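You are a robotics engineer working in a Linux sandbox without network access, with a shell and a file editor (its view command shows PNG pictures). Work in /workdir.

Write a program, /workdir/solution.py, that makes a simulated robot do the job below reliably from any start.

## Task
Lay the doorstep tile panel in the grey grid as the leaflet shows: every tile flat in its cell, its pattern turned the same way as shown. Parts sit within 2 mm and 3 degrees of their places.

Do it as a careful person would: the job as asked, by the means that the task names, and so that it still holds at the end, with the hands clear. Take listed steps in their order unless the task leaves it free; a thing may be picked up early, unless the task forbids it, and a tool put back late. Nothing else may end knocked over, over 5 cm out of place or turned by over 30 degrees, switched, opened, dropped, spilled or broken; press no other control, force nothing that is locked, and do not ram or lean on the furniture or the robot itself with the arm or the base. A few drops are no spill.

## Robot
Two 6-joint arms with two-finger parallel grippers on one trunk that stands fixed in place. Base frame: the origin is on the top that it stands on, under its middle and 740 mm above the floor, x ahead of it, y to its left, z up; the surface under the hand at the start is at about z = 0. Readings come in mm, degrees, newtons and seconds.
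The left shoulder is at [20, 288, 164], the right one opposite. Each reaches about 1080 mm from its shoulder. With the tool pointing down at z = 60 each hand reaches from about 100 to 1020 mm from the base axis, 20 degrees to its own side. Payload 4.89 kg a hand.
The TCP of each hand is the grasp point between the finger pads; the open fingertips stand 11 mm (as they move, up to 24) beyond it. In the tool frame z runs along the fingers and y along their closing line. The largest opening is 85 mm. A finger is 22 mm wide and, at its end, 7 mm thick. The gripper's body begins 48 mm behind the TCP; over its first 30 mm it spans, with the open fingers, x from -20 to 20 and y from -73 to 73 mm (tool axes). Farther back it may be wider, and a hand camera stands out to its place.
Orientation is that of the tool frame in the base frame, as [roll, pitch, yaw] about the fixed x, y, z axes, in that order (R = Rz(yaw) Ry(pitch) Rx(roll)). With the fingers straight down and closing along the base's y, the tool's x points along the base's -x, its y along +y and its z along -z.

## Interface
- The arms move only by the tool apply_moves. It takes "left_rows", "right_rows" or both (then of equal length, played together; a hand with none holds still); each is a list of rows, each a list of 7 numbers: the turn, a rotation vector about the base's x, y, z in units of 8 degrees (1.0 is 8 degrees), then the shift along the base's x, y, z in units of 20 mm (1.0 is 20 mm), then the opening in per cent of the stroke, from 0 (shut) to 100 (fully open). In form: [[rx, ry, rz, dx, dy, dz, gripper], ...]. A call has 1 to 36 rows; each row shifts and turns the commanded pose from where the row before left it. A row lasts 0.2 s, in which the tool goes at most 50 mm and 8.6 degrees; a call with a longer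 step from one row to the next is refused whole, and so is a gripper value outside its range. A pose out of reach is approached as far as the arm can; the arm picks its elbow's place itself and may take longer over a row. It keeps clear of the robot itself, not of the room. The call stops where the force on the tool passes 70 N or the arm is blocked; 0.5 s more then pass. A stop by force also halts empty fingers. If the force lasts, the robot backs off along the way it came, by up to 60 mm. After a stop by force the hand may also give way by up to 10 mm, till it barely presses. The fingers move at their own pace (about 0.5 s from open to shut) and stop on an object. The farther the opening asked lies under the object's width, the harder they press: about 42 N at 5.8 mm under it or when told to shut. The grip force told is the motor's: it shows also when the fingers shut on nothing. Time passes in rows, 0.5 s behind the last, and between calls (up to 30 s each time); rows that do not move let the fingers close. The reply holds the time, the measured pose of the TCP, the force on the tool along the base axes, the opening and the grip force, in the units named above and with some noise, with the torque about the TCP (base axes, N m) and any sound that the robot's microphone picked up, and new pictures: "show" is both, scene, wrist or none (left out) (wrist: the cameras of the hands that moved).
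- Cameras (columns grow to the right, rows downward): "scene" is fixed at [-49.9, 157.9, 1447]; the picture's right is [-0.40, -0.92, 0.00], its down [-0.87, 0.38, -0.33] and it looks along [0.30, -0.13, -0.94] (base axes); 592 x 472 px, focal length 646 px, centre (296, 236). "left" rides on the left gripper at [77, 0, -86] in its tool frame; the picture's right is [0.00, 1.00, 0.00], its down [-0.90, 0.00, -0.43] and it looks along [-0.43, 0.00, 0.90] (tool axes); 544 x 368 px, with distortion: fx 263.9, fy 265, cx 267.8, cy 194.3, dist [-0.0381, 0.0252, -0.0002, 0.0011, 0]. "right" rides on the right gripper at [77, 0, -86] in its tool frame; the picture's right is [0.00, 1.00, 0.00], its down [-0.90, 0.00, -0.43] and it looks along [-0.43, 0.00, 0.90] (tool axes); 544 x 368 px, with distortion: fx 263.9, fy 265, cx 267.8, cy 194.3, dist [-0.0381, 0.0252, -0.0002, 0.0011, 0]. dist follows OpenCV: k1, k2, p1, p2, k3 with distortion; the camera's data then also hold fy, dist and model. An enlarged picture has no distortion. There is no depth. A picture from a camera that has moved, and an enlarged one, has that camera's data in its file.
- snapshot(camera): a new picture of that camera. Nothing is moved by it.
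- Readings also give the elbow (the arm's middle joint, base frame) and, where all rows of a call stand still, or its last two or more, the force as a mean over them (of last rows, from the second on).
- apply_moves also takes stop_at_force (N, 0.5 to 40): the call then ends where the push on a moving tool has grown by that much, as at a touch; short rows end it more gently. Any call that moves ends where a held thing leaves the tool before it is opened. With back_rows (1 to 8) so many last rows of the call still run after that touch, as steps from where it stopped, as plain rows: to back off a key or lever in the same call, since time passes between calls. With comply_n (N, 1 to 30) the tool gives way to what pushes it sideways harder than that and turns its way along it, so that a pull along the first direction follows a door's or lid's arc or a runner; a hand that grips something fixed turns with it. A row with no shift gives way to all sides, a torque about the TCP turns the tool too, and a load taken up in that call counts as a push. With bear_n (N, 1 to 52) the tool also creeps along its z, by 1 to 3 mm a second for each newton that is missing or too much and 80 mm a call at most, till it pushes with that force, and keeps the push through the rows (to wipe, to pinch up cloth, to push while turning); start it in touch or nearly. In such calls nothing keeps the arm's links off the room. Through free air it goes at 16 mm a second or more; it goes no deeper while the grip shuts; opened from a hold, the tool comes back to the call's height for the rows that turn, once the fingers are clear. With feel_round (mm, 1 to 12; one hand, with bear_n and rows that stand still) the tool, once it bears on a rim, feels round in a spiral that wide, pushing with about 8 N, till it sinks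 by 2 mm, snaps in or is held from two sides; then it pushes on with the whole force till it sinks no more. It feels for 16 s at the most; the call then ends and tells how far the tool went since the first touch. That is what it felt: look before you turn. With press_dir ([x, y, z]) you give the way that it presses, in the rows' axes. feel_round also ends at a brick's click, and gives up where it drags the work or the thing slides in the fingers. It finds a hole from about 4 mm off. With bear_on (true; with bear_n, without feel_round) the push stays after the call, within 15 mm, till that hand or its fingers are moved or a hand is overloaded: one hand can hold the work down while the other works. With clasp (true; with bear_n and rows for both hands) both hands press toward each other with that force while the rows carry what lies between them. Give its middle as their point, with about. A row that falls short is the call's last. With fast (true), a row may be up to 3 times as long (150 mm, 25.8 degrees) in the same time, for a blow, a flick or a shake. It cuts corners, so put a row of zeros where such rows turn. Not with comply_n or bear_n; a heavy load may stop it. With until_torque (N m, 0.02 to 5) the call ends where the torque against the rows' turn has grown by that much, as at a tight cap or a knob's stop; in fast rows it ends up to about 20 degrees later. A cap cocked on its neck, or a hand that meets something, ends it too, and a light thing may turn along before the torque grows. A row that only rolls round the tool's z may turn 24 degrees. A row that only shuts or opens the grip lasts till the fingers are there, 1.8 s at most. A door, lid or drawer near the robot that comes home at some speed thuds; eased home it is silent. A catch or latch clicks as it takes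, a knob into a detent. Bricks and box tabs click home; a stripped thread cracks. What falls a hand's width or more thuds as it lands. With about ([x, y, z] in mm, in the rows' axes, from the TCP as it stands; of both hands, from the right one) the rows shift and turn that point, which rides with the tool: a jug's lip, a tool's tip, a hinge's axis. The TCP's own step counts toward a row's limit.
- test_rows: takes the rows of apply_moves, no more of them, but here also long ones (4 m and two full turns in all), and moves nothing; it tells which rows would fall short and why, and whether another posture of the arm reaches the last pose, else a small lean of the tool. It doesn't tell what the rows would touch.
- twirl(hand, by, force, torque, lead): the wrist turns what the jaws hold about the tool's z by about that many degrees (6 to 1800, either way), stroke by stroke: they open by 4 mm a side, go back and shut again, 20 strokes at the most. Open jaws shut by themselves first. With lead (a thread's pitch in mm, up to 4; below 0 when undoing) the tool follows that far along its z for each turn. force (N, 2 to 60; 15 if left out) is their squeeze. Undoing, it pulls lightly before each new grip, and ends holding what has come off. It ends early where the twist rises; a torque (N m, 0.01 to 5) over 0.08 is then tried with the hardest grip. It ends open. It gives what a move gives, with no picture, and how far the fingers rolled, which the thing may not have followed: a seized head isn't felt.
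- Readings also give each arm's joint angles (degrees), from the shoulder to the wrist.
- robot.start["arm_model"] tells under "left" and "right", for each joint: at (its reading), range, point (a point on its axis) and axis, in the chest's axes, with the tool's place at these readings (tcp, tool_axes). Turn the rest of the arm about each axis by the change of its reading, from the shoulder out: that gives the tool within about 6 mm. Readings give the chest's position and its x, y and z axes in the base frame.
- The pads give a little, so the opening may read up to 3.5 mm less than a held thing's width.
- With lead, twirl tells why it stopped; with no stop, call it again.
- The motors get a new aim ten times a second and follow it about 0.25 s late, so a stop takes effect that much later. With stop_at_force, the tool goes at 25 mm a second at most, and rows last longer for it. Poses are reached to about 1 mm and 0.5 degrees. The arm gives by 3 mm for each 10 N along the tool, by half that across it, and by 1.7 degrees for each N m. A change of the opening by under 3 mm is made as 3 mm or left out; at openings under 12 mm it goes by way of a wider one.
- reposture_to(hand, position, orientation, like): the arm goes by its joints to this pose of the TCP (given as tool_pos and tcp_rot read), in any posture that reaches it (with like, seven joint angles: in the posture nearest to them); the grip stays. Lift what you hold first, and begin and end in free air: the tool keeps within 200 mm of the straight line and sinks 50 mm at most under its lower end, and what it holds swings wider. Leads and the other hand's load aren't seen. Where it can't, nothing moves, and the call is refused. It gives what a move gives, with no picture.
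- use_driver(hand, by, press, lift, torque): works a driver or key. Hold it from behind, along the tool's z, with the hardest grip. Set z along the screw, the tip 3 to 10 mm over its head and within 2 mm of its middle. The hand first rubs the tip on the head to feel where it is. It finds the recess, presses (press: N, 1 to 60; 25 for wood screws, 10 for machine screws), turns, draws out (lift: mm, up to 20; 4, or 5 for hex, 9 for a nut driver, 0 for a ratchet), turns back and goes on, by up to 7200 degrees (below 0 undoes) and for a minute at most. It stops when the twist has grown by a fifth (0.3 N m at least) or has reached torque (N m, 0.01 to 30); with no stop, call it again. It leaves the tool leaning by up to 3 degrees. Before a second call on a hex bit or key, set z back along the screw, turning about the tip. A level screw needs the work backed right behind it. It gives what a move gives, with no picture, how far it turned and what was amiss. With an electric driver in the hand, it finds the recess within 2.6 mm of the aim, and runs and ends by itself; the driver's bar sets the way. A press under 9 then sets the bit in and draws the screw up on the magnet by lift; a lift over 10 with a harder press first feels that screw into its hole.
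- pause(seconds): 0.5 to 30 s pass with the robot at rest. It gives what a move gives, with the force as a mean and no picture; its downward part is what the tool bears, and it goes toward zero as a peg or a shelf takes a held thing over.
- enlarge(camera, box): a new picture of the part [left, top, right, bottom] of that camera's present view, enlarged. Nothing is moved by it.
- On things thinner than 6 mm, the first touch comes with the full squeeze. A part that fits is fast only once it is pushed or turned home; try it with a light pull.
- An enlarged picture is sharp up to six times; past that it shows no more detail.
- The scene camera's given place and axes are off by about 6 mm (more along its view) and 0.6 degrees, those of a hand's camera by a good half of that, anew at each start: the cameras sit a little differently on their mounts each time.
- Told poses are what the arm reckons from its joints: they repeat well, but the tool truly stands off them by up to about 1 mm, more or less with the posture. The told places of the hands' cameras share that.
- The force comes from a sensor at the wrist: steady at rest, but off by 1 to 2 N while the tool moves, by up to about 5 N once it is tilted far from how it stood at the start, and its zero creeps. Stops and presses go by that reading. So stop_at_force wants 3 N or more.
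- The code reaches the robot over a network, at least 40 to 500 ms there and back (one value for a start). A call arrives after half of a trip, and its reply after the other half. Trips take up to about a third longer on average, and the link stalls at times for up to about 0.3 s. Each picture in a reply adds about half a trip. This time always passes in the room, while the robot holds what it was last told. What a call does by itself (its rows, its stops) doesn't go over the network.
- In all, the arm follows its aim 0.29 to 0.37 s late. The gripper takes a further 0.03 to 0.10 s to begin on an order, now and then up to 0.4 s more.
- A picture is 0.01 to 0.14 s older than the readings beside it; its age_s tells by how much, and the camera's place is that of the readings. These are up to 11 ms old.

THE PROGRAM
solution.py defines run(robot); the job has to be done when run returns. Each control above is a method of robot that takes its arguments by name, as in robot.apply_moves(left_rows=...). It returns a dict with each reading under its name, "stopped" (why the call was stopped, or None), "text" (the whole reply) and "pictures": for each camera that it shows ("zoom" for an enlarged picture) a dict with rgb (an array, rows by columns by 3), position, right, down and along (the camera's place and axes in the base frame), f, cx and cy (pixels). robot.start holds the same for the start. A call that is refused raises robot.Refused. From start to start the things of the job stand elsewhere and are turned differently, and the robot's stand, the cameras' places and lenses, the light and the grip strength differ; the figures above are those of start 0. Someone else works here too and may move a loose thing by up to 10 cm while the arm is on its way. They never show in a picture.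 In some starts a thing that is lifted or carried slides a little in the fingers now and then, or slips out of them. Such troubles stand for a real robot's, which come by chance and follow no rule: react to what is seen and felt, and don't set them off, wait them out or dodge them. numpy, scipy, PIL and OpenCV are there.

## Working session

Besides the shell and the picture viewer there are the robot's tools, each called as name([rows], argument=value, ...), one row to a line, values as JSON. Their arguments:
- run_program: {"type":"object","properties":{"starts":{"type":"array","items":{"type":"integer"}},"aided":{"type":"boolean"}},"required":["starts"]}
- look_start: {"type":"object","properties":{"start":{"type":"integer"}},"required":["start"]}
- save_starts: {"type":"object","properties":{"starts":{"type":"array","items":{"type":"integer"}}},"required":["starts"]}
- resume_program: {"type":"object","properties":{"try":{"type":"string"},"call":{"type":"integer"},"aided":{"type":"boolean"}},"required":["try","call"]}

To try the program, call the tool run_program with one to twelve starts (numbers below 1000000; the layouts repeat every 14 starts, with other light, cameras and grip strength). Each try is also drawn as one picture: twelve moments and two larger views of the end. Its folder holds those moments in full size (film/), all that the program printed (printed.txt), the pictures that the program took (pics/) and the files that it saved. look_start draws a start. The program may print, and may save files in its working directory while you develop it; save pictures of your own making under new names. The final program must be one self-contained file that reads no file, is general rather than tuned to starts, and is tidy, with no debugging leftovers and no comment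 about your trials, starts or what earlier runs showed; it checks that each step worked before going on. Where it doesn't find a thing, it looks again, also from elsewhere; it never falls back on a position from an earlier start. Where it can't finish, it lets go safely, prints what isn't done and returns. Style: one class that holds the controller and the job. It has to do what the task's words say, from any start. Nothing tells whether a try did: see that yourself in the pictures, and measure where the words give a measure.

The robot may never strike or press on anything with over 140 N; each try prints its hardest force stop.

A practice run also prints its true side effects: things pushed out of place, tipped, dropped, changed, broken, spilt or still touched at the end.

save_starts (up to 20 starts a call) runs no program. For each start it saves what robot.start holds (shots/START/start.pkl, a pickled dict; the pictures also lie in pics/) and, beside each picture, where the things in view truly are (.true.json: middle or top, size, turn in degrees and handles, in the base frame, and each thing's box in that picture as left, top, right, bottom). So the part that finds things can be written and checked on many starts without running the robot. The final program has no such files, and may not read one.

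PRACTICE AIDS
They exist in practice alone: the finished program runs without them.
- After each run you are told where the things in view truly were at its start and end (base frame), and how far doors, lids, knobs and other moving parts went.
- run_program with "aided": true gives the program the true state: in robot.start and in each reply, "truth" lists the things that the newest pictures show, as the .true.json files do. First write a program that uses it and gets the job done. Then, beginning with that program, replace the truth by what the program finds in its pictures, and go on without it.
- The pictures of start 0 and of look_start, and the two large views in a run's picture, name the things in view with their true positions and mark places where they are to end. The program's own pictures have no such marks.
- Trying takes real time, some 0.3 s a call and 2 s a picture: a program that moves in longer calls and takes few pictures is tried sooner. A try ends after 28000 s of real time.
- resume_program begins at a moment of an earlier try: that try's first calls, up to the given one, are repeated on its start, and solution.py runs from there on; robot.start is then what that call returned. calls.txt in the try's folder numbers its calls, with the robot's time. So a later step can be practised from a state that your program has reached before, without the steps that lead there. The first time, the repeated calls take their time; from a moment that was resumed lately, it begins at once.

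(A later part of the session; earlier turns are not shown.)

```bash
cd /workdir/dev; cat d_see.py
```

```text
    # ------------------------------------------------------------ finding
    def evidence(self, view):
        if view.hand not in self.wood:
            table = level_points(WORK_AREA, 0, 10)
            self.wood[view.hand] = np.median(sample(view, tints(view.image), table)[visible(view, table)], 0)
        return colour_evidence(view.image, self.wood[view.hand])

    def off_grid(self, points):
        """How far points lie outside the grid and its lugs."""
        points = place(np.linalg.inv(self.site), points)
        return -np.maximum(signed_depth(GRID.faces, points), signed_depth(GRID_LUGS, points))

    def relief(self, points, margin, without=None):
        """The height of the highest thing that lies within a margin of each point."""
        heights = RIB_TOP * (self.off_grid(points) < margin)
        for tile in self.loose + self.laid:
            if tile is not without:
                heights = np.maximum(heights, tile.pose[2, 3] * (depth_in(tile, points) > -margin))
        return heights

    def forget(self, tile):
        self.loose = [other for other in self.loose if other is not tile]

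    def scan(self, view, kinds, height, area=WORK_AREA, pixel=2.0):
        """Sightings, the best first, of these kinds of things with tops about at that height."""
        points = level_points(area, height, pixel)
        eye = view.camera[:3, 3]
        seen = np.linalg.norm(points[..., :2] - eye[:2], axis=-1) < 1.5 * (eye[2] - height)
        seen &= ((points[..., :2] >= WORK_AREA[0]) & (points[..., :2] <= WORK_AREA[1])).all(-1)
        seen[seen] = visible(SimpleNamespace(**{**vars(view), "tiles": []}), points[seen])
        if not seen.any():
            return []
        maps = {colour: sample(view, image, points) * seen for colour, image in self.evidence(view).items()}
        if self.site is not None:
            on_grid = self.off_grid(points) < 4
            maps["black"] *= ~on_grid | (height > TABLE_TILE_TOP)
            maps["ground"] = np.where(on_grid, seen, maps["ground"])
        matches = []
        for kind in kinds:
            if kind == "triangle" and height > TABLE_TILE_TOP:  # its gloss can look as grey as the grid
                found = outline_matches(kind, sample(view, view.image, points), seen, pixel)
            else:
                found = best_matches(kind, maps, pixel)
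            matches += [(kind, *match) for match in found]
        matches.sort(key=lambda match: -match[1])
        return [tile_at(kind, pose(*points[row, column], yaw)) for kind, _, row, column, yaw in matches]

    def best_fit(self, view, kind, guesses, spread):
        """The best fit of a tile's edges from these guesses."""
        if kind == "triangle":  # its dark walls can make it look shifted or turned
            back = guesses[0][:3, 3] - view.camera[:3, 3]
            shifts = np.eye(4), pose(*back[:2] / back[2] * -4)
            turns = [pose(0, -4.3) @ pose(yaw=yaw) @ pose(0, 4.3) for yaw in (0, 135, -135)]
            guesses = [shift @ guess @ turn for turn in turns for shift in shifts for guess in guesses]
        fits = []
        for guess in guesses:
            fits.append(fit_shape([view], SHAPES[kind], guess, spread, (5, 3.5, 2.5, 1.5, 1), feet=True))
            if fits[-1].support > 0.92 and fits[-1].shown > 0.5:
                break
        return max(fits, key=lambda fit: fit.support * (fit.shown > 0.5))

    def triangulate(self, view, kind, guesses):
        """The pose of a tile that lies anyhow, from this view and one from a little aside; or None."""
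        first = self.best_fit(view, kind, guesses, ANYHOW)
        across = view.tool[:2, 1] * np.clip(distance(view.camera, first.pose) / 3, 50, 90)
        if first.support < 0.7 or first.shown < 0.5 \
                or not any(self.go(view.hand, pose(*side * across, 5) @ view.tool) for side in (1, -1)):
            return None
        other = self.look_closely(view.hand, kind, first.pose, 30)
        second = self.best_fit(other, kind, [first.pose, *guesses], ANYHOW)
        second = nearest_turn(second.pose, first.pose, SHAPES[kind].period)
        fit = fit_shape([view, other], SHAPES[kind], first.pose, ANYHOW, (2, 2, 1.5, 1),
                        feet=True, hints=[first.pose, second])
        return fit.pose if fit.support > 0.75 else None

    def impossible(self, tile):
        """Whether a tile would sink into the table, the grid or a tile that is more surely there."""
        rim = SHAPES[tile.kind].points
        under = place(tile.pose, np.r_[rim, rim / 2] - (0, 0, THICKNESS))
        floor = CELL_FLOOR * (self.off_grid(under) < -4)
        coloured = [other for other in self.loose if other.kind != "triangle"]
        for other in self.laid + coloured * (tile.kind == "triangle"):
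            floor = np.maximum(floor, other.pose[2, 3] * (depth_in(other, under) > 3))
        return (floor - under[:, 2]).max() > 4.5

    def is_laid(self, view, tile):
        """Whether what the view shows is just one of the laid tiles."""
        return any(alike(seen_at(other.pose[2, 3], view, tile), other, 6, 12) for other in self.laid)

    def examine(self, hand, guess):
        """Measures the tile that should lie there and notes it; gives None if none is seen."""
        kind, shape, frame = guess.kind, SHAPES[guess.kind], None
        self.forget(guess)
        view = self.look_closely(hand, kind, guess.pose, 25)
        sightings = self.scan(view, [kind], guess.pose[2, 3], around(guess.pose, shape.radius + 45), 1.2)
        starts = [tile.pose for tile in sightings if distance(tile.pose, guess.pose) < shape.radius + 10]
        starts = starts[:2] + [guess.pose]
        if on_table(guess):
            fit = self.best_fit(view, kind, starts, ON_TABLE)
            if fit.support > 0.8 and fit.shown > 0.5:
                frame = fit.pose
        if frame is None and self.last_seen is not None:
            frame = self.triangulate(view, kind, starts)
        if frame is None:
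            return None
        tile = tile_at(kind, nearest_turn(frame, guess.pose, shape.period))
        if on_table(tile):
            tile = seen_at(THICKNESS, view, tile)
        if self.impossible(tile) or self.is_laid(view, tile):
            return None
        self.loose = [other for other in self.loose if not collide(tile, other)] + [tile]
        return tile

    def remeasure(self, tile):
        """Measures a tile once more, from nearby and from any side."""
        self.last_seen = tile.pose[:3, 3]
        for hand in sorted(self.grid, key=lambda hand: -SIDE[hand] * self.last_seen[1]):
            if self.peer(hand, self.last_seen, 170, SHAPES[tile.kind].radius, 0.25):
                self.examine(hand, tile)
                return

    def survey(self, hand, spot, reach, kinds, chance=0.0):
        """Looks around a spot and examines each new thing that looks like one of these tiles."""
        if not self.peer(hand, (*spot[:2], 0), reach, 0.44 * reach, chance):
            return
        view = self.look(hand)
        sightings = self.scan(view, kinds, THICKNESS)
        if self.last_seen is not None:  # a tile may have come to lie on something
            area = around(pose(*spot[:2]), 0.5 * reach)
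            sightings += self.scan(view, kinds, RIB_TOP + THICKNESS, area, reach / 220)
        for sighting in sightings:
            known = self.is_laid(view, sighting) or any(alike(sighting, tile, 15, 20) for tile in self.loose)
            if not known and self.missing(sighting.kind) > -2:
                self.examine(hand, sighting)

    def missing(self, kind):
        """How many tiles of a kind are neither laid nor known to lie somewhere."""
        return sum(other == kind for other, _ in PANEL) - sum(tile.kind == kind for tile in self.loose + self.laid)

    def search(self, kinds):
        """Looks for missing tiles, first where one was last seen, then everywhere."""
        tours = [((x, side * y), 450) for x, y in SURVEY_SPOTS for side in (1, -1)]
        if self.last_seen is not None:
            near = [(self.last_seen, reach) for reach in (240, 300, 240, 300)]
            tours = near + tours + [(self.site[:3, 3], 280)] * 3
        for number, (spot, reach) in enumerate(tours):
            kinds = [kind for kind in kinds if self.missing(kind) > 0]
            if not kinds:
                break
            hands = sorted(self.grid, key=lambda hand: -SIDE[hand] * spot[1])
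            either = reach < 450 and abs(spot[1]) < 250
            self.survey(hands[number % len(hands) if either else 0], spot, reach, kinds, 0.25 * (number > 0))

    def find_leaflet(self, view):
        """Locates the leaflet's lower edge by its white margin against the wood around it."""
        across, up = LEAFLET_WIDTH / 2 - 4, np.linspace(10, 200, 12)
        margin = np.r_[[(4, y, 0) for y in np.linspace(-across, across, 24)],
                       [(x, side * across, 0) for x in up for side in (1, -1)]]
        outward = np.r_[[(-1, 0, 0)] * 24, [(0, side, 0) for _ in up for side in (1, -1)]]
        lean = pose(pitch=LEAFLET_LEAN - 90)
        marks = place(lean, [margin, margin + 12 * outward])
        white = cv2.GaussianBlur(self.evidence(view)["white"], (0, 0), 1)

        def best_of(xs, ys, yaws):
            shifts, found = np.array(list(itertools.product(xs, ys, [0]))), []
            for yaw in yaws:
                inside, outside = shifts[:, None] + place(pose(yaw=yaw), marks)[:, None]
                score = (sample(view, white, inside) - sample(view, white, outside, 1.0)).clip(0).mean(1)
                found.append((score.max(), *shifts[score.argmax(), :2], yaw))
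            return max(found)

        _, x, y, yaw = best_of(np.arange(380, 720, 5), np.arange(-300, 300, 7), np.arange(-16, 17, 2))
        score, x, y, yaw = best_of(x + np.arange(-8, 9), y + np.arange(-12, 13), yaw + np.arange(-2, 2.1, 0.5))
        if score > 0.6:
            self.leaflet = pose(x, y, 0, yaw) @ lean
        return score > 0.6

    def find_grid(self, hand, spot):
        if self.peer(hand, (*spot, 0), 450, 200):
            for sighting in self.scan(self.look(hand), ["grid"], RIB_TOP - 3, pixel=4.0)[:1]:
                self.site = raised(sighting.pose, 3)
        return self.site is not None

    def calibrate(self, hand, reach):
        """Measures the grid, and how the camera sits on the hand, from several sides."""
        views, hints = [], []
        self.park(OTHER[hand])
        for yaw, lean in ((0, 0), (90, 10), (0, 30), (-90, 10), (45, -10), (-45, -10), (135, 20)):
            tool = self.aimed(hand, self.site[:3, 3], reach, SIDE[hand] * yaw, lean)
            if len(views) < 4 and self.go(hand, tool):
                view = self.look(hand)
                for sighting in self.scan(view, ["grid"], RIB_TOP - 3, around(self.site, 200), 3.0)[:1]:
                    views.append(view)
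                    hints.append(raised(nearest_turn(sighting.pose, self.site, 180), 3))
        if len(views) < 3:
            return False
        rough = fit_shape(views, GRID, self.site, (20, 20, 2, 3, 0.1, 0.1), (4, 4, 2.5, 1.5),
                          mount_spread=MOUNT_SPREAD, hints=hints)
        crest = self.feel_frame(hand, rough.pose) if rough.support > 0.6 else None
        if crest is None:
            return False
        fine = fit_shape(views, GRID, raised(rough.pose, crest - rough.pose[2, 3]),
                         (2, 2, 0.01, 1, 0.05, 0.05), (2, 1.2, 1), mount_spread=MOUNT_SPREAD)
        if fine.support > 0.6:
            self.site = self.grid[hand] = fine.pose
            self.mount_error[hand] = rough.mount @ fine.mount
        return fine.support > 0.6

    def feel_frame(self, hand, grid):
        """The height of the grid's frame, felt with the fingertips on one of its long bars."""
        for side, yaw in itertools.product((1, -1), (90, -90)):
            touch = grid @ tool_pose(0, side * 83, finger_reach(STROKE), yaw)
            if self.clearance(hand, touch, STROKE)[0] > 0 and self.go(hand, raised(touch, 25)):
                height = self.touch_down(hand, touch)
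                self.slide(hand, raised(self.tool(hand), 40))
                if height is not None and abs(height - grid[2, 3]) < 4:
                    return height
        return None

    def sight_grid(self, hand):
        """The grid as seen from here, which is free of the errors of arm and camera mount."""
        view, held = self.look(hand), self.held[hand]
        if held is not None:
            view.tiles.append(tile_at(held.kind, view.tool @ held.in_hand))
        fit = fit_shape([view], panel_shape(self.laid), self.grid[hand], GRID_NEARBY, (3, 2, 1.2, 1))
        return fit.pose if fit.support > 0.6 else self.grid[hand]
```

```bash
cd /workdir/dev; cat e_job.py
```

```text
    # ----------------------------------------------------------- planning
    def grasp_pose(self, tile, grip, lean):
        """The tool pose whose open fingertips straddle a tile down to its underside."""
        opening = SHAPES[tile.kind].width + FINGER_ROOM
        tool = tool_pose(0, 0, 0, grip, lean) @ pose(np.sign(lean) * 6, 0, 5 - finger_reach(opening))
        return tile.pose @ raised(tool, -THICKNESS - fingertip_height(tool, opening))

    def hindrance(self, tile, tool):
        """How far above that pose the things around a tile would stop the open fingers."""
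        opening = SHAPES[tile.kind].width + FINGER_ROOM
        sides = np.outer((1, -1), opening / 2 + np.array([0, 4.5, 9])).ravel()
        heights = finger_reach(opening) - np.arange(0, 30, 6)
        points = place(tool, list(itertools.product((-11, 0, 11), sides, heights)))
        return max((self.relief(points, 1.5, tile) - points[:, 2]).max(), 0)

    def room(self, hand, tools, opening):
        """The clearance of these poses once the other hand is parked."""
        return self.clearance(hand, tools, opening, self.parking(OTHER[hand]))

    def safe(self, hand, tools, opening):
        return self.room(hand, tools, opening) > 0

    def seat_poses(self, hand, kind, cell, in_hand, margin=0):
        """The safe tool poses that put a tile, held in that way, into a cell."""
        seats = same_looks(self.grid[hand] @ cell, SHAPES[kind].period)
        tools = np.array(seats) @ np.linalg.inv(in_hand)
        return list(tools[self.room(hand, tools, SHAPES[kind].width + FINGER_ROOM) > margin])

    def plan_grasp(self, tile, cell, hand, grip, lean):
        """One way to grasp a tile, or None. A direct one serves to lay it, the others to move it."""
        tool = self.grasp_pose(tile, grip, lean)
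        room = self.room(hand, [tool, raised(tool, 25), tool @ pose(z=-LOOK_BACK)],
                         SHAPES[tile.kind].width + FINGER_ROOM).min()
        hindrance = self.hindrance(tile, tool) if room > 0 else np.inf
        if hindrance > (2.5 if on_table(tile) else THICKNESS - 3):
            return None
        seats = []
        if lean == 0 and on_table(tile) and (hand, grip, lean) not in self.shunned:
            seats = self.seat_poses(hand, tile.kind, cell, np.linalg.inv(tool) @ tile.pose, 15)[:1]
        stops = [self.unwound(hand, stop) for stop in [self.tool(hand), tool, *seats]]
        ways = np.abs(np.diff(stops, axis=0)).sum(0)
        effort = ways[:2].sum() + 2 * ways[3] + 400 * LEANS.index(lean) + 200 * hindrance + 50 * max(10 - room, 0)
        effort += (0 if seats else 2000) + (0 if self.parked(OTHER[hand]) else 500)
        return SimpleNamespace(hand=hand, way=(hand, grip, lean), tool=tool, room=room,
                               direct=bool(seats), effort=effort)

    def plan_grasps(self, tile, cell, leans=LEANS):
        ways = itertools.product(self.grid, SHAPES[tile.kind].grips, leans)
        return filter(None, (self.plan_grasp(tile, cell, *way) for way in ways))

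    def press_pose(self, point, yaw, lean=0):
        """The tool pose that sets the lowest part of the shut fingertips on a point."""
        return tool_pose(*point, yaw, lean) @ pose(np.sign(lean) * FINGER_WIDTH / 2, 0, -finger_reach(0))

    def free_shifts(self, tile):
        """The shifts along which a tile can slide to open table, the shortest first."""
        rim, shifts = place(tile.pose, SHAPES[tile.kind].points), []
        stands = np.array([self.base[hand][:2] for hand in SIDE] + [(0, 0)])

        def from_stands(points):
            return np.linalg.norm(points[:, None, :2] - stands, axis=-1).min()

        for heading in range(0, 360, 15):
            for length in range(8, 200, 8):
                shift = pose(yaw=heading)[:3, 0] * length
                if self.relief(rim + shift, 1, tile).any() or from_stands(rim + shift) < min(from_stands(rim), 90):
                    break
                if length % DRAG_STROKE == 0 and not self.relief(rim + shift, 5, tile).any():
                    shifts.append(shift)
        return sorted(shifts, key=np.linalg.norm)

    def plan_drags(self, tile, cell):
        """Ways (hand, tool pose on the tile, shift) to drag a tile to where it can be grasped."""
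        middle = place(tile.pose, SHAPES[tile.kind].corners.mean(0))
        presses = []
        for lean, yaw, hand in itertools.product((*LEANS, 60), range(0, 360, 15), self.grid):
            press = self.press_pose(middle, yaw, lean)
            press[:2, 3] -= press[:2, 2] * SHAPES[tile.kind].width / 4  # toward the near edge
            room = self.room(hand, [press, raised(press, 25), press @ pose(z=-LOOK_BACK)], 30).min()
            if room > 0:
                presses.append((abs(lean) / 20 - min(room, 15) + 2 * self.random.random(), hand, press))
        presses.sort(key=lambda option: option[0])
        others = self.loose
        for shift in self.free_shifts(tile) if presses else []:
            self.forget(tile)
            useful = all(any(self.plan_grasps(tile_at(tile.kind, pose(*part * shift) @ tile.pose), cell))
                         for part in (1, 0.7))
            self.loose = others
            for _, hand, press in presses if useful else []:
                if self.safe(hand, straight(press, pose(*shift) @ press, 15), 30).all():
                    yield hand, press, shift

    # ----------------------------------------------------------- handling
    def touch_down(self, hand, goal, beyond=4.0):
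        """Lowers the tool, at the end slowly, till it touches; gives the fingertips' height."""
        slow = raised(goal, 4)
        poses = [*straight(self.tool(hand), slow, 5), *straight(slow, raised(goal, -beyond), 1)]
        if self.play(hand, poses, stop_at_force=TOUCH_FORCE):
            return None
        return fingertip_height(self.tool(hand), self.width(hand))

    def settle(self, hand, goal, good):
        """The arm lands a little differently each time: bobs up and down till it lands well."""
        for attempt in range(25):
            tool = self.tool(hand)
            turned_well, placed_well = good(tool, 1 + attempt / 12)
            if turned_well and placed_well:
                return
            aim, lifted = tool.copy(), raised(tool, 2)
            aim[:3, 3] += 0.7 * (goal - tool)[:3, 3]
            if not turned_well:
                aim[:3, :3] = goal[:3, :3]
                lifted = lifted @ pose(yaw=0.7 * (-1) ** attempt, pitch=0.5)
            if not self.play(hand, [lifted, *straight(raised(aim, 2), aim, 0.7)]):
                return

    def withdraw(self, hand):
        """Draws the fingers back to where the camera sees what they have left."""
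        tool = raised(self.tool(hand), 20)
        self.play(hand, [*straight(self.tool(hand), tool, 7), *straight(tool, tool @ pose(z=20 - LOOK_BACK), 25)])

    def holding(self, hand):
        held = self.held[hand]
        return held is not None and abs(self.width(hand) - SHAPES[held.kind].width + 1) < 3.5

    def let_go(self, hand):
        """Opens the fingers and draws them back; gives the tile's pose as it was left."""
        if not self.holding(hand):
            print(f"Lost hold of a tile ({self.held[hand].kind}).")
        held, self.held[hand] = self.held[hand], None
        left = self.tool(hand) @ held.in_hand
        self.last_seen = left[:3, 3]
        self.set_opening(hand, SHAPES[held.kind].width + 8)
        self.withdraw(hand)
        return left

    def put_down(self, hand):
        """Lowers the held tile onto whatever is under it and lets it go."""
        if self.holding(hand):
            height = (self.tool(hand) @ self.held[hand].in_hand)[2, 3] - THICKNESS
            self.touch_down(hand, raised(self.tool(hand), -height))
        return self.let_go(hand)

    def approach(self, hand, tile, tool):
        """Brings the hand near a tile and measures that anew; gives None if either fails."""
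        self.park(OTHER[hand])
        descent = [raised(tool, height) for height in (25, 4, -3)]
        if not (self.go(hand, tool @ pose(z=-LOOK_BACK)) and self.in_reach(hand, descent)):
            return None
        found = self.examine(hand, tile)
        if found is None:
            self.last_seen = tile.pose[:3, 3]
        return found

    def pick(self, tile, cell, plan):
        """Takes a tile up; gives the plan as it was carried out, or None if the hand is empty."""
        hand, shape, expected = plan.hand, SHAPES[tile.kind], plan.tool
        self.opening[hand] = shape.width + FINGER_ROOM
        tile = self.approach(hand, tile, plan.tool)
        plan = tile and self.plan_grasp(tile, cell, *plan.way)
        if not plan or not close(plan.tool, expected, 20, 20):
            return None
        self.slide(hand, raised(plan.tool, 25), rest=0)
        touched = self.touch_down(hand, plan.tool, 4 if on_table(tile) else 0) is not None
        short = self.tool(hand)[2, 3] - plan.tool[2, 3]
        if (not touched or abs(short) > 4) if on_table(tile) else short > THICKNESS - 2:
            self.withdraw(hand)
            return None
        frame = raised(tile.pose, short) if on_table(tile) else tile.pose
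        growth = fingertip_height(plan.tool, self.width(hand)) - fingertip_height(plan.tool, shape.width)
        tool = raised(plan.tool, short + growth + (THICKNESS - SHALLOW_GRIP if plan.direct else 1.2))
        self.slide(hand, tool)
        self.settle(hand, tool, lambda now, slack: (True, abs(now[2, 3] - tool[2, 3]) < 0.3 * slack))
        self.set_opening(hand, shape.width - SQUEEZE)
        in_hand = np.linalg.inv(self.tool(hand)) @ frame
        balls = np.c_[place(in_hand, spine(tile.kind, 7)), np.full(7, 0.7 * shape.width)]
        self.held[hand] = SimpleNamespace(kind=tile.kind, in_hand=in_hand, balls=balls)
        self.forget(tile)
        if self.holding(hand):
            lowest = place(frame, shape.corners)[:, 2].min() - THICKNESS
            self.slide(hand, raised(self.tool(hand), max(carry_height(tile.kind) - lowest, 15)), 7)
        if not self.holding(hand):
            self.let_go(hand)
            return None
        return plan

    def stage(self, hand, cell):
        """Sets the held tile down on open table, where it can be taken up for laying."""
        held = self.held[hand]
        now = self.tool(hand) @ held.in_hand
        level = pose(z=THICKNESS, yaw=coordinates(now)[3])
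        spots = level_points([(130, -500), (470, 500)], 0, 20).reshape(-1, 3)
        spots = spots[(self.relief(spots, 30) == 0) & (np.hypot(*(spots - now[:3, 3]).T[:2]) > 35)]
        options = [(np.linalg.norm(spot - now[:3, 3]) + abs(turn), pose(*spot, turn) @ level)
                   for spot in spots for turn in (0, 45, -45, 90, -90)]
        refusals = 0
        for _, frame in sorted(options, key=lambda option: option[0]):
            tile, tool = tile_at(held.kind, frame), frame @ np.linalg.inv(held.in_hand)
            if (self.relief(place(frame, SHAPES[held.kind].points), 22).any()
                    or not self.safe(hand, [tool, raised(tool, 25), tool @ pose(z=-LOOK_BACK)], STROKE).all()
                    or not any(plan.direct and plan.room > 10 for plan in self.plan_grasps(tile, cell, [0]))):
                continue
            refusals += 1
            if self.go(hand, raised(tool, carry_height(held.kind))) or refusals == 5 or not self.holding(hand):
                break
        if self.holding(hand):
            self.loose.append(tile_at(held.kind, self.put_down(hand)))
        else:
            self.let_go(hand)

    def rub(self, hand, press, shifts, force, unless_under=0.0):
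        """Feels for a tile with the shut fingertips and, pressed on it, slides through the shifts.

        Gives the last height of the fingertips, or None if they met nothing.
        """
        opening, self.opening[hand], height = self.opening[hand], 0.0, None
        if self.go(hand, raised(press, 25)):
            self.set_opening(hand, 0)
            height = self.touch_down(hand, press, fingertip_height(press, 0) - THICKNESS + 3)
            if height is not None and height > unless_under:
                start = self.tool(hand)
                self.play(hand, [start] * 5 + [pose(*shift) @ start for shift in shifts],
                          bear_n=force, press_dir=[0, 0, -1])
                height = fingertip_height(self.tool(hand), 0)
            self.withdraw(hand)
        self.set_opening(hand, opening)
        return height

    def drag(self, tile, cell):
        """Drags a tile that the fingers can't get around one stroke toward where they can."""
        for hand, press, shift in itertools.islice(self.plan_drags(tile, cell), 4):
            self.opening[hand] = 30.0
            found = self.approach(hand, tile, press)
            if found and distance(found.pose, tile.pose) < 6:
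                shift = shift * DRAG_STROKE / np.linalg.norm(shift)
                self.rub(hand, press, np.outer(np.linspace(0, 1, 10), shift), DRAG_FORCE)
                self.forget(found)
                self.last_seen = found.pose[:3, 3] + shift
                self.examine(hand, tile_at(tile.kind, pose(*shift) @ found.pose))
            if not any(other is tile for other in self.loose):
                return
        self.remeasure(tile)

    # ------------------------------------------------------------- laying
    def measure_held(self, hand):
        """Measures how the tile sits in the fingers; tells whether it could."""
        held = self.held[hand]
        expected = self.tool(hand) @ held.in_hand
        view = self.look_closely(hand, held.kind, expected, 8)
        fit = fit_shape([view], SHAPES[held.kind], expected, IN_HAND, (3, 2, 1.2, 1), feet=True)
        if fit.support > 0.75:
            held.in_hand = np.linalg.inv(view.tool) @ fit.pose
        return fit.support > 0.75

    def insert(self, hand, cell):
        """Lowers the held tile into the mouth of its cell; tells whether it got there."""
        held = self.held[hand]
        over, mouth = carry_height(held.kind) - CELL_FLOOR, RIB_HEIGHT + 2.5
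        tools = self.by_turn(hand, self.seat_poses(hand, held.kind, cell, held.in_hand))
        if not any(self.holding(hand) and self.go(hand, raised(tool, over)) for tool in tools):
            return False
        for height in (over, mouth):
            if not self.holding(hand):
                return False
            seat = self.sight_grid(hand) @ cell
            clear = self.measure_held(hand)
            seat = nearest_turn(seat, self.tool(hand) @ held.in_hand, SHAPES[held.kind].period)
            tool = seat @ np.linalg.inv(held.in_hand)
            clear = clear and self.safe(hand, tool, self.opening[hand])[0]
            if clear and height == over:
                clear = (self.slide(hand, raised(tool, THICKNESS + 4))
                         and self.slide(hand, raised(tool, mouth), 2, stop_at_force=TOUCH_FORCE))
            if not clear:
                self.slide(hand, raised(self.tool(hand), over - mouth), 7)
                return False

        def good(now, slack):
            shifts = corner_shifts(held.kind, now @ held.in_hand, seat)
            mean = shifts.mean(0)
            return np.abs(shifts - mean).max() < 0.25 * slack, np.hypot(*mean[:2]) < 0.3 * slack

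        self.settle(hand, raised(tool, mouth), good)
        if self.holding(hand):
            depth = self.tool(hand)[2, 3] - tool[2, 3] + 1
            self.slide(hand, raised(self.tool(hand), -depth), 0.5, stop_at_force=TOUCH_FORCE)
        return True

    def inspect(self, hand, kind, seat):
        """A close view of a cell, and how well it shows its tile lying flat there (0 to 1)."""
        view = self.look_closely(hand, kind, seat, 12)
        view.tiles = []
        fit = fit_shape([view], SHAPES[kind], seat, IN_SEAT, (2, 1.2, 1))
        return view, fit.support * (fit.shown > 0.5 and aside(kind, fit.pose, seat) < 1.6)

    def press_home(self, hand, kind, frame, seat, radius, by_an_end=False):
        """Presses on a tile and, if it stands too high, rubs it toward its seat and round in circles.

        Tells whether its middle is then as low as a seated tile's; gives None if the cell holds no tile.
        """
        points = spine(kind, 3) + SHAPES[kind].corners.mean(0) / 2
        misses = (place(seat, points) - place(frame, points)) * (1, 1, 0)
        askew = by_an_end and np.linalg.norm(misses[0] - misses[2]) > 1.5
        spot = np.linalg.norm(misses, axis=1).argmax() if askew else 1
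        presses = [self.press_pose(place(frame, points[spot]), yaw) for yaw in range(0, 360, 45)]
        presses = self.by_turn(hand, [press for press in presses
                                      if self.safe(hand, [press, raised(press, 25)], self.width(hand)).all()])
        circles = np.c_[np.tile(disc(0, 0, radius)[::6], (2, 1)), np.zeros(16)]
        shifts = np.r_[np.outer(np.linspace(0, 1, 6), misses[spot]), misses[spot] + circles, [misses[spot]]]
        low, high = self.grid[hand][2, 3] + SEATED + np.array(FELT_FLAT)
        height = self.rub(hand, presses[0], shifts, RUB_FORCE, high) if presses else None
        if height is None or not low < height < low + THICKNESS:
            return None
        return height < high and not askew

    def bed_in(self, hand, kind, cell):
        """Beds a tile in its cell; tells whether it is both felt and seen to lie right."""
        felt_flat = False
        for attempt, radius in enumerate(RUB_CIRCLES):
            seat = self.sight_grid(hand) @ cell
            view, likeness = self.inspect(hand, kind, seat)
            if felt_flat and likeness > 0.6:
                return True
            frame = None if likeness > 0.9 else self.triangulate(view, kind, [raised(seat, 3)])
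            frame = seat if frame is None else nearest_turn(frame, seat, SHAPES[kind].period)
            if aside(kind, frame, seat) > 12:
                frame = seat
            felt_flat = self.press_home(hand, kind, frame, seat, radius, attempt % 2 == 1)
            if felt_flat is None:
                break
            if felt_flat and (likeness > 0.9 or kind == "triangle"):  # it fits its cell in one way only
                return True
        return False

    # ------------------------------------------------------------ the job
    def prepare(self):
        """Finds leaflet, grid and tiles and calibrates the cameras; tells whether work can begin."""
        for hand in SIDE:
            self.rise(hand)
        for hand in SIDE:
            self.park(hand)
        for hand, y, lean in (("left", 0, -5), ("right", -80, 5), ("left", 80, 5), ("right", 0, -5)):
            self.park(OTHER[hand])
            if self.go(hand, self.aimed(hand, np.array([540.0, y, 40]), 480, 0, lean)):
                if self.find_leaflet(self.look(hand)):
                    break
        if not any(self.find_grid(hand, (x, side * y)) for x, y in SURVEY_SPOTS for hand, side in SIDE.items()):
            return False
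        for hand, side in SIDE.items():
            if any(self.calibrate(hand, reach) for reach in (240, 280, 220)):
                for x, y in SURVEY_SPOTS:
                    self.survey(hand, (x, side * y), 450, TILES)
        if self.grid:
            self.search(TILES)
        return bool(self.grid)

    def choose(self, kind, cell, tried):
        """The loose tile and the plan that promise most; a plan of None means to drag it."""
        options = []
        for tile in self.loose:
            if tile.kind == kind:
                for plan in [*self.plan_grasps(tile, cell), None]:
                    way = plan and plan.way
                    failures = sum(way == other and distance(tile.pose, frame) < 20 for other, frame in tried)
                    effort = (plan.effort if plan else 7000) + 2500 * failures - (0 if on_table(tile) else 8000)
                    options.append((effort, tile, plan))
        return min(options, key=lambda option: option[0])[1:] if options else (None, None)

    def lay(self, kind, cell):
        """Gets a tile of that kind into a cell; tells whether it was found to lie right there."""
        tried, self.shunned, searched_in_vain = [], [], False
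        for _ in range(ATTEMPTS):
            if not searched_in_vain:
                self.search([kind])
                searched_in_vain = self.missing(kind) > 0
            tile, plan = self.choose(kind, cell, tried)
            if tile is None or len(self.shunned) == 3:
                break
            tried.append((plan and plan.way, tile.pose))
            if len(tried) == 1 and alike(tile, tile_at(kind, self.site @ cell), 8, 15):
                self.forget(tile)
                if self.mend(min(self.grid, key=self.parked), kind, cell):
                    return True
            elif plan is None:
                self.drag(tile, cell)
            elif plan := self.pick(tile, cell, plan):
                hand = plan.hand
                if not (plan.direct and self.insert(hand, cell)) and self.holding(hand):
                    if plan.direct:
                        self.shunned.append(plan.way)
                    self.stage(hand, cell)
                elif distance(self.let_go(hand), self.site @ cell) < 30 and self.bed_in(hand, kind, cell):
                    return True
        return False

    def mend(self, hand, kind, cell):
        """Goes to a tile that lies about in its cell and beds it in; tells whether that worked."""
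        self.last_seen = (self.site @ cell)[:3, 3]
        return self.peer(hand, self.last_seen, 190, SHAPES[kind].radius) and self.bed_in(hand, kind, cell)

    def check_panel(self):
        """Looks at every laid tile once more, feels the doubtful ones and strikes off the wrong ones."""
        hand = min(self.grid, key=self.parked)
        self.peer(hand, self.site[:3, 3], 270, 130)
        grid = self.sight_grid(hand)
        doubtful = [tile for tile in self.laid
                    if tile.kind == "triangle" or self.inspect(hand, tile.kind, grid @ tile.cell)[1] < 0.8]
        for tile in doubtful:
            seat = grid @ tile.cell
            felt_flat = tile.kind == "triangle" and self.press_home(hand, tile.kind, seat, seat, RUB_CIRCLES[0])
            if not (felt_flat or self.mend(hand, tile.kind, tile.cell)):
                self.laid = [other for other in self.laid if other is not tile]

    def open_cells(self):
        return [(kind, cell) for kind, cell in PANEL if not any(tile.cell is cell for tile in self.laid)]

    def work(self):
        """Fills the cells in the leaflet's order, then checks them and mends what is amiss."""
        if not self.prepare():
            print("The grid could not be found and measured.")
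            return
        most, fruitless = 0, 0
        while self.open_cells() and fruitless < FRUITLESS_ROUNDS:
            for kind, cell in self.open_cells():
                if not self.lay(kind, cell):
                    break
                self.laid.append(SimpleNamespace(kind=kind, pose=self.site @ cell, cell=cell))
            self.check_panel()
            fruitless += len(self.laid) <= most
            most = max(most, len(self.laid))

    def clear_hands(self):
        for hand in SIDE:
            if self.held[hand] is not None:
                self.put_down(hand)
        for hand in SIDE:
            if not self.park(hand):
                self.rise(hand)

    def run(self):
        for part in (self.work, self.clear_hands):
            try:
                part()
            except (self.robot.Refused, ValueError, cv2.error) as trouble:
                print("Had to break off:", trouble)
        if self.open_cells():
            print("Not laid:", ", ".join(kind for kind, _ in self.open_cells()))


def run(robot):
    TileLayer(robot).run()
```

```bash
cd /workdir/dev; cat b_vision.py; sed -n 1,30p c_robot.py; tail -20 a_head.py; cat lib.py
```

```text
# -------------------------------------------------------------------- cameras
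def camera_pose(picture):
    camera = np.eye(4)
    axes = np.array([picture["right"], picture["down"], picture["along"]]).T
    camera[:3, :3] = Rotation.from_matrix(axes).as_matrix()
    camera[:3, 3] = picture["position"]
    return camera


def camera_view(picture):
    return SimpleNamespace(
        image=np.asarray(picture["rgb"], np.float32), told=camera_pose(picture),
        focal=np.array([picture["f"], picture.get("fy") or picture["f"]]),
        centre=np.array([picture["cx"], picture["cy"]]) - 0.5,
        dist=np.zeros(5) if picture.get("dist") is None else np.array(picture["dist"]))


def project(camera, view, points):
    """Pixels of the points; those outside the lens's field come out far off the picture."""
    local = (points - camera[:3, 3]) @ camera[:3, :3]
    x, y = np.moveaxis(local[..., :2] / np.maximum(local[..., 2:], 1), -1, 0).clip(-3, 3)
    k1, k2, p1, p2, k3 = view.dist
    r2 = np.minimum(x * x + y * y, 2)
    radial = 1 + r2 * (k1 + r2 * (k2 + r2 * k3))
    bent = [x * radial + 2 * p1 * x * y + p2 * (r2 + 2 * x * x),
            y * radial + 2 * p2 * x * y + p1 * (r2 + 2 * y * y)]
    return np.stack(bent, -1) * view.focal + view.centre


def sample(view, image, points, outside=0.0):
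    """The values of an image of this view at a 2-d array of points."""
    pixels = project(view.camera, view, points).astype(np.float32)
    return cv2.remap(image, pixels, None, cv2.INTER_LINEAR, borderValue=(outside,) * 4)


def level_points(area, height, pixel):
    """A lattice of points, with rows along x, over a rectangle at that height."""
    x, y = np.meshgrid(*(np.arange(low, high, pixel) for low, high in np.transpose(area)))
    return np.dstack([x, y, np.full(x.shape, height)])


def ramp(values, low, high):
    return np.clip((values - low) / (high - low), 0, 1)


def tints(image):
    """Red over green, green over blue and brightness, all as logarithms."""
    red, green, blue = cv2.split(np.log(cv2.GaussianBlur(image, (0, 0), 0.7) + 4))
    return cv2.merge([red - green, green - blue, (red + green + blue) / 3])


def colour_evidence(image, wood):
    """How much each pixel looks like each glaze, judged against the table's wood."""
    tint = tints(image)
    bare = np.linalg.norm(tint[..., :2] - wood[:2], axis=-1) < 0.06
    if bare.mean() > 0.05:
        wood = np.median(tint[bare], 0)
    warm, yellow, light = cv2.split((tint - wood - GREY_AGAINST_WOOD).astype(np.float32))
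    red = ramp(warm, 0.19, 0.30)
    green = ramp(-warm, 0.05, 0.13) * ramp(yellow, -0.08, 0.0)
    blue = ramp(-warm - yellow, 0.12, 0.28) * ramp(-yellow, 0.0, 0.1)
    plain = (1 - red) * (1 - green) * (1 - blue)
    neutral = ramp(np.hypot(warm, yellow), 0.18, 0.09) * plain
    grey = ramp(np.hypot(warm + 0.03, yellow + 0.04), 0.2, 0.12)
    return {"red": red, "green": green, "blue": blue, "grey": grey, "floor": grey,
            "cream": ramp(light, 0.15, 0.35) * ramp(yellow, 0.0, 0.08) * plain,
            "black": neutral * ramp(light, 0.42, 0.27),
            "ground": ramp(np.hypot(warm - 0.12, yellow - 0.22), 0.24, 0.15),
            "white": ramp(light, 0.18, 0.36) * ramp(np.hypot(warm, yellow), 0.22, 0.14)}


@functools.cache
def template(kind, pixel):
    """Weights, one layer per colour and a last one for the rim around the shape."""
    shape = SHAPES[kind]
    size = int((shape.radius + RIM) / pixel) + 1
    points = np.mgrid[-3 * size - 1:3 * size + 2, -3 * size - 1:3 * size + 2].T * pixel / 3
    paint, outside = paint_at(shape.layers, points), -signed_depth(shape.faces, points)
    layers = [paint == colour for colour in shape.colours] + [(outside > RIM / 3) & (outside < RIM)]
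    shares = [0.6 / len(shape.colours)] * len(shape.colours) + [0.4]
    fine = np.dstack([9 * share * layer / layer.sum() for share, layer in zip(shares, layers)])
    return cv2.resize(fine.astype(np.float32), (2 * size + 1,) * 2, interpolation=cv2.INTER_AREA)


def best_matches(kind, maps, pixel):
    """Where a shape fits maps of colour evidence: (score, row, column, yaw) for each peak."""
    shape, weights = SHAPES[kind], template(kind, pixel)
    own = [maps[colour] for colour in shape.colours]
    evidence = cv2.merge(own + [maps["ground"] * (1 - own[0])])
    step = np.clip(np.degrees(2 * pixel / shape.radius), 2, 12)
    yaws = np.linspace(0, shape.period, int(shape.period / step), endpoint=False)
    size = len(weights) // 2
    turned = [cv2.warpAffine(weights, cv2.getRotationMatrix2D((size, size), -yaw, 1), weights.shape[:2])
              for yaw in yaws]
    any_way = np.mean(turned, 0)
    likely = np.ones(own[0].shape, bool)
    for layer, colour in enumerate(own):
        expected = (any_way[..., layer] * weights[..., layer]).sum() / weights[..., layer].max()
        likely &= cv2.filter2D(colour, -1, any_way[..., layer], borderType=cv2.BORDER_CONSTANT) > 0.45 * expected
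    evidence = np.pad(evidence, ((size, size), (size, size), (0, 0)))
    matches = []
    for left, top, width, height, _ in cv2.connectedComponentsWithStats(likely.astype(np.uint8))[2][1:]:
        window = evidence[top:top + height + 2 * size, left:left + width + 2 * size]
        scores = np.array([cv2.matchTemplate(window, weight, cv2.TM_CCORR) for weight in turned])
        best = scores.max(0)
        peaks = (best > 0.7) & (best == cv2.dilate(best, np.ones((int(size * 1.4),) * 2)))
        matches += [(best[row, column], top + row, left + column, yaws[scores[:, row, column].argmax()])
                    for row, column in np.argwhere(peaks)]
    return matches


def outline_matches(kind, image, seen, pixel):
    """Like best_matches, but for a plain tile's edges alone, whatever its colour."""
    shape = SHAPES[kind]
    size = int(shape.radius / pixel) + 2
    light = cv2.GaussianBlur(np.log(image + 8), (0, 0), 0.7)
    slopes = np.stack([cv2.Sobel(light, -1, dx, 1 - dx) / (8 * pixel) for dx in (1, 0)], -1)
    slopes *= cv2.erode(seen.astype(np.uint8), np.ones((5, 5)))[..., None, None]

    @functools.cache
    def steps(facing):
        if facing is None:
            step = np.where(seen, np.linalg.norm(slopes, axis=(2, 3)), 1)
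        else:
            across, along = np.moveaxis(np.linalg.norm(slopes @ pose(yaw=facing)[:2, :2], axis=2), -1, 0)
            step = cv2.dilate((across - 1.5 * along).clip(0), np.ones((3, 3)))
        return np.pad(step / (step + 0.05), size)

    def mean_step(points, facing=None):
        offsets = np.rint(points[:, :2] / pixel).astype(int) + size
        return sum(steps(facing)[y:y + len(seen), x:x + len(seen[0])] for x, y in offsets) / len(points)

    middle = shape.corners.mean(0)
    inner = np.r_[0.3 * (shape.points[::3] - middle), 0.65 * (shape.points[::2] - middle)] + middle
    facings = np.degrees(np.arctan2(shape.normals[:, 1], shape.normals[:, 0])).round()
    yaws, scores = np.arange(0, shape.period, 7.5), []
    for yaw in yaws:
        rim = place(pose(yaw=yaw), shape.points)
        sides = [mean_step(rim[facings == facing], (facing + yaw) % 180) for facing in set(facings)]
        scores.append((np.min(sides, 0) + np.mean(sides, 0)) / 2 - mean_step(place(pose(yaw=yaw), inner)))
    best, turn = np.max(scores, 0), yaws[np.argmax(scores, 0)]
    peaks = (best > 0.3) & (best == cv2.dilate(best, np.ones((int(size * 0.7),) * 2)))
    return [(best[row, column], row, column, turn[row, column]) for row, column in np.argwhere(peaks)]


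def visible(view, points):
    """Which points lie in the picture with nothing in front of them."""
    eye = view.camera[:3, 3]
    pixels = project(view.camera, view, points)
    seen = ((pixels > 2) & (pixels < np.array(view.image.shape[1::-1]) - 3)).all(-1)
    hidden = behind_balls(eye, points[seen], view.blockers)
    for frame, faces in view.solids + [(tile.pose, SHAPES[tile.kind].faces) for tile in view.tiles]:
        hidden |= behind_solid(eye, points[seen], frame, faces)
    seen[seen] = ~hidden
    return seen


def find_edges(view, shape, frame, reach, feet):
    """Looks across each edge mark of a shape at that pose for the step in colour.

    With feet, the lower edges of the walls that face the camera are looked for too.
    """
    eye = place(np.linalg.inv(frame), view.camera[:3, 3])
    normals, leaves = shape.normals, shape.leaves
    outline = signed_depth(shape.faces, shape.points) < 0.1
    marks = shape.points - shape.bevel * normals * outline[:, None]
    if feet:
        wall = outline & (((eye - marks) * normals).sum(1) > 0.2 * eye[2])
        marks = np.r_[marks, shape.points[wall] - (0, 0, shape.faces[-1, 3])]
        normals, leaves = np.r_[normals, normals[wall]], np.r_[leaves, [""] * wall.sum()]
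    seen = visible(view, place(frame, marks[:, None] + normals[:, None] * [[-1.5], [1.5]])).all(1)
    marks, normals, leaves = marks[seen], normals[seen], leaves[seen]
    if not seen.any():
        return None
    tangents = np.cross(normals, (0, 0, 1))
    grain = np.linalg.norm(eye - marks, axis=1).mean() / view.focal[0]
    step, reach = max(grain, GLINT) / 3, max(reach, 1.5 * grain)
    count = int(reach / step) + 9
    across = np.arange(-count, count + 1) * step
    lines = marks[:, None] + across[:, None] * normals[:, None]
    profile = np.mean([sample(view, view.image, place(frame, lines + along * tangents[:, None]))
                       for along in np.linspace(-0.4, 0.4, 5) * shape.spacing], 0)
    slope = 3 * np.linalg.norm(gaussian_filter1d(profile, 2, axis=1, order=1), axis=-1)

    # Of several steps, the right one is that which leaves the colour found farther in. Gloss varies
    # over a tile, so the colour of the whole and that of the neighbourhood both count.
    inner = sample(view, view.image, place(frame, marks - shape.spacing * 0.7 * normals)[None])[0]
    leaving = np.ones_like(slope)
    for colour in set(leaves) - {""}:
        group = leaves == colour
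        nearby = np.linalg.norm(marks[group, None] - marks[group], axis=-1).argsort(1)[:, :7]
        expected = np.stack([np.median(inner[group], 0) + 0 * inner[group], np.median(inner[group][nearby], 1)])
        unlike = np.linalg.norm(np.roll(profile[group], 7, 1) - expected[:, :, None], axis=-1)
        unlike /= 8 + 0.12 * np.linalg.norm(expected, axis=-1, keepdims=True)
        leaving[group] = 1 / (1 + unlike.min(0) ** 2)
    peaks = (slope >= np.roll(slope, 1, 1)) & (slope > np.roll(slope, -1, 1)) & (abs(across) <= reach)
    merit = peaks * slope / (slope + 10) * leaving * np.exp(-0.5 * (across / reach) ** 2)
    index = merit[:, 1:-1].argmax(1) + 1
    before, at, after = (slope[np.arange(len(marks)), index + shift] for shift in (-1, 0, 1))
    offset = across[index] + step * 0.5 * (before - after) / np.minimum(before + after - 2 * at, -1e-6)
    found = (merit.max(1) > 0.03) & (at > 2.5)
    points = marks + np.where(found, offset, 0)[:, None] * normals
    pixels = project(view.camera, view, place(frame, points))
    along = project(view.camera, view, place(frame, points + tangents)) - pixels
    return SimpleNamespace(
        view=view, marks=marks, pixels=pixels, found=found, grain=grain,
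        weight=found * at / (at + 5) * np.where(leaves == "", 0.5, 1),
        across=along[:, ::-1] * (1, -1) / np.linalg.norm(along, axis=1)[:, None] * grain)


def fit_shape(views, shape, start, spread, reaches, feet=False, mount_spread=(), hints=None):
    """The pose near start at which a shape's edges fit the pictures best.

    The spreads say how far each coordinate may be off. With mount_spread the views' camera
    is corrected as well, and hints say where each view shows the shape before that.
    The support is the share of the top's edges in view that fit.
    """
    spreads = np.r_[spread, mount_spread]
    values = np.zeros(len(spreads))
    cameras = {id(view): view.camera for view in views}

    def misses(values):
        frame, mount = start @ pose(*values[:6]), pose(*values[6:])
        return np.concatenate([
            ((project(cameras[id(edge.view)] @ mount, edge.view, place(frame, edge.marks))
              - edge.pixels) * edge.across).sum(1) for edge in edges])

    def costs(values):
        miss = misses(values)
        return np.r_[weights * miss / np.hypot(1, miss / outlying) / 0.15, values / spreads]

    for reach in reaches:
        frames = hints or [start @ pose(*values[:6])] * len(views)
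        edges = [find_edges(view, shape, frame, reach, feet) for view, frame in zip(views, frames)]
        edges = [edge for edge in edges if edge]
        if not edges:
            return SimpleNamespace(pose=start, mount=np.eye(4), support=0.0, shown=0.0)
        weights = np.concatenate([edge.weight for edge in edges])
        outlying, hints = 20 if hints else max(reach / 2.5, 0.7), None
        values = least_squares(costs, values, x_scale=spreads.clip(max=1), max_nfev=12).x
        for view in views:
            view.camera = cameras[id(view)] @ pose(*values[6:])
    tolerance = np.concatenate([edge.found * (0.3 + 0.5 * max(edge.grain, GLINT)) for edge in edges])
    top = np.concatenate([edge.marks[:, 2] >= 0 for edge in edges])
    return SimpleNamespace(
        pose=start @ pose(*values[:6]), mount=pose(*values[6:]),
        support=(abs(misses(values)) < tolerance)[top].sum() / max(top.sum(), 1),
        shown=max((edge.marks[:, 2] >= 0).sum() for edge in edges) / len(shape.points))


class TileLayer:
    """Drives both arms and lays the panel."""

    def __init__(self, robot):
        self.robot, self.reading = robot, robot.start
        model, chest = robot.start["arm_model"], np.array(robot.start["chest position"])
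        axes = np.array(robot.start["chest axes"])
        self.base = {hand: chest + model[hand]["point"][0] @ axes for hand in SIDE}
        self.joint_range = {hand: np.delete(model[hand]["range"], 2, 0) for hand in SIDE}
        self.lens = {hand: camera_view(robot.start["pictures"][hand]) for hand in SIDE}
        self.nominal_mount = {hand: np.linalg.inv(self.tool(hand)) @ self.lens[hand].told for hand in SIDE}
        self.mount_error = {hand: np.eye(4) for hand in SIDE}
        self.opening = {hand: STROKE for hand in SIDE}
        self.held = {hand: None for hand in SIDE}
        self.wood, self.grid = {}, {}  # as each hand's camera sees them
        self.leaflet = self.site = self.last_seen = None
        self.loose, self.laid = [], []
        self.shunned = []  # ways of holding a tile that didn't get it into the present cell
        self.random = np.random.default_rng(0)

    # ---------------------------------------------------------- arm model
    def tool(self, hand):
        roll, pitch, yaw = self.reading[hand + "_tcp_rot"]
        return pose(*self.reading[hand + "_tool_pos"], yaw, pitch, roll)

    def width(self, hand):
        return min(self.reading[hand + "_grip_width"], STROKE)

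    def posture(self, hand, poses, opening=STROKE):

def corner_shifts(kind, frame, goal):
    return place(frame, SHAPES[kind].corners) - place(goal, SHAPES[kind].corners)


def aside(kind, frame, goal):
    """How far the worst corner lies beside its place."""
    return np.linalg.norm(corner_shifts(kind, frame, goal)[:, :2], axis=1).max()


def carry_height(kind):
    """Of a carried tile's underside: clear of laid tiles, yet low, so that a fall does little."""
    return 21 + SHAPES[kind].length / 22


def spine(kind, count):
    """Points along the middle of a tile's top, each about half its width from its ends."""
    shape = SHAPES[kind]
    return np.outer(np.linspace(-1, 1, count), ((shape.length - shape.width) / 2, 0, 0))

import pickle,numpy as np,cv2,sys,glob,time,json,importlib.util
np.set_printoptions(precision=2,suppress=True,linewidth=170)
src=''.join(open(f'/workdir/dev/{n}').read() for n in sorted(__import__('os').listdir('/workdir/dev')) if n[1]=='_' and n.endswith('.py'))
exec(compile(src,'main','exec'))
open('/tmp/main.py','w').write(src)
def survey(s):
    V,T,st=pickle.load(open(glob.glob(f'/workdir/runs/008_start{s}/out.pkl')[0],'rb'))
    for v in V: v.image=v.image.astype(np.float32)
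    things={}
    for tr in T+[st['truth']]:
        for x in (tr['things'] if isinstance(tr,dict) else tr or []): things[x['name'],tuple(x['centre'])]=x
    class R: start=st
    t=TileLayer(R);T=list(things.values())
    L=[x for x in T if x['name']=='leaflet'][0]
    t.leaflet=pose(*L['centre'][:2],0,L['yaw']+90)@pose(-90,0,0,0,-60)
    for v in V:
        o=OTHER[v.hand];c=coordinates(t.parking(o));t.reading[o+'_tool_pos']=c[:3];t.reading[o+'_tcp_rot']=c[:2:-1]
        t.furnish(v,v.hand,v.tool)
    return t,V,T
def mosaic(ims,cols,name='/tmp/a.png'):
    h=max(i.shape[0] for i in ims);w=max(i.shape[1] for i in ims)
    out=np.zeros((h*((len(ims)+cols-1)//cols),w*cols,3),np.uint8)
    for k,i in enumerate(ims):
        i=np.nan_to_num(i).clip(0,255)
        if i.ndim==2:i=np.dstack([i]*3)
        out[k//cols*h:k//cols*h+i.shape[0],k%cols*w:k%cols*w+i.shape[1]]=i
    cv2.imwrite(name,out[...,::-1])
NAMES={'flower tile':'flower','black triangle tile':'triangle','red oblong tile':'red oblong','green oblong tile':'green oblong','blue fan tile':'fan','sawtooth border tile':'sawtooth'}
def true_pose(x):
    k=NAMES[x['name']];F=pose(*x['centre'][:2],x['centre'][2]+6,x['yaw'])
    if k=='triangle':F=F@pose(9,9,0,-45)
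    if k=='sawtooth':F=F@pose(yaw=-90)
    return k,F
def draw(v,kind,F,size=300,feet=True,reach=1):
    sh=SHAPES[kind];c=project(v.camera,v,F[:3,3]);r=np.abs(project(v.camera,v,place(F,np.r_[sh.corners,sh.corners-(0,0,12)]))-c).max()*1.15
    k=size/2/r;M=np.array([[k,0,size/2-k*c[0]],[0,k,size/2-k*c[1]]])
    im=cv2.warpAffine(v.image,M,(size,size),flags=cv2.INTER_CUBIC).clip(0,255).astype(np.uint8)
    e=find_edges(v,sh,F,reach,feet)
    if e:
        for p,q,f in zip(project(v.camera,v,place(F,e.marks)),e.pixels,e.found):
            p=tuple((16*(M@[*p,1])).astype(int).tolist());q=tuple((16*(M@[*q,1])).astype(int).tolist())
            cv2.circle(im,p,20,(0,255,0) if f else (255,0,0),-1,cv2.LINE_AA,4)
            if f: cv2.line(im,p,q,(255,0,255),1,cv2.LINE_AA,4)
    return im
def label(im,s): cv2.putText(im,s,(3,12),0,.42,(255,255,0));return im
def load(run):
    V,F,S=pickle.load(open(glob.glob(f'/workdir/runs/{run}*/out.pkl')[0],'rb'))
    return Lazy(V),F,S
class Lazy:
    def __init__(s,V): s.V=V
    def __len__(s): return len(s.V)
    def __getitem__(s,i):
        v=s.V[i]
        return SimpleNamespace(**{**vars(v),'image':cv2.imdecode(v.image,1).astype(np.float32)})
def history(run,name,a=0,b=1e9,tol=1.5):
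    V,F,S=load(run);known=[]
    calls={int(l.split('look v')[1]):int(l.split()[0]) for l in open(glob.glob(f'/workdir/runs/{run}*/log.txt')[0]) if 'look v' in l}
    for i in range(len(V)):
        for x in V.V[i].truth or []:
            if name in x['name'] and not any(np.abs(np.subtract(x['centre'],k)).max()<=tol for k in known):
                known.append(x['centre'])
                if a<=calls[i]<=b: print(f"@{calls[i]} v{i} {[int(c) for c in x['centre']]} {int(x['yaw'])}",end='; ')
    print()
```

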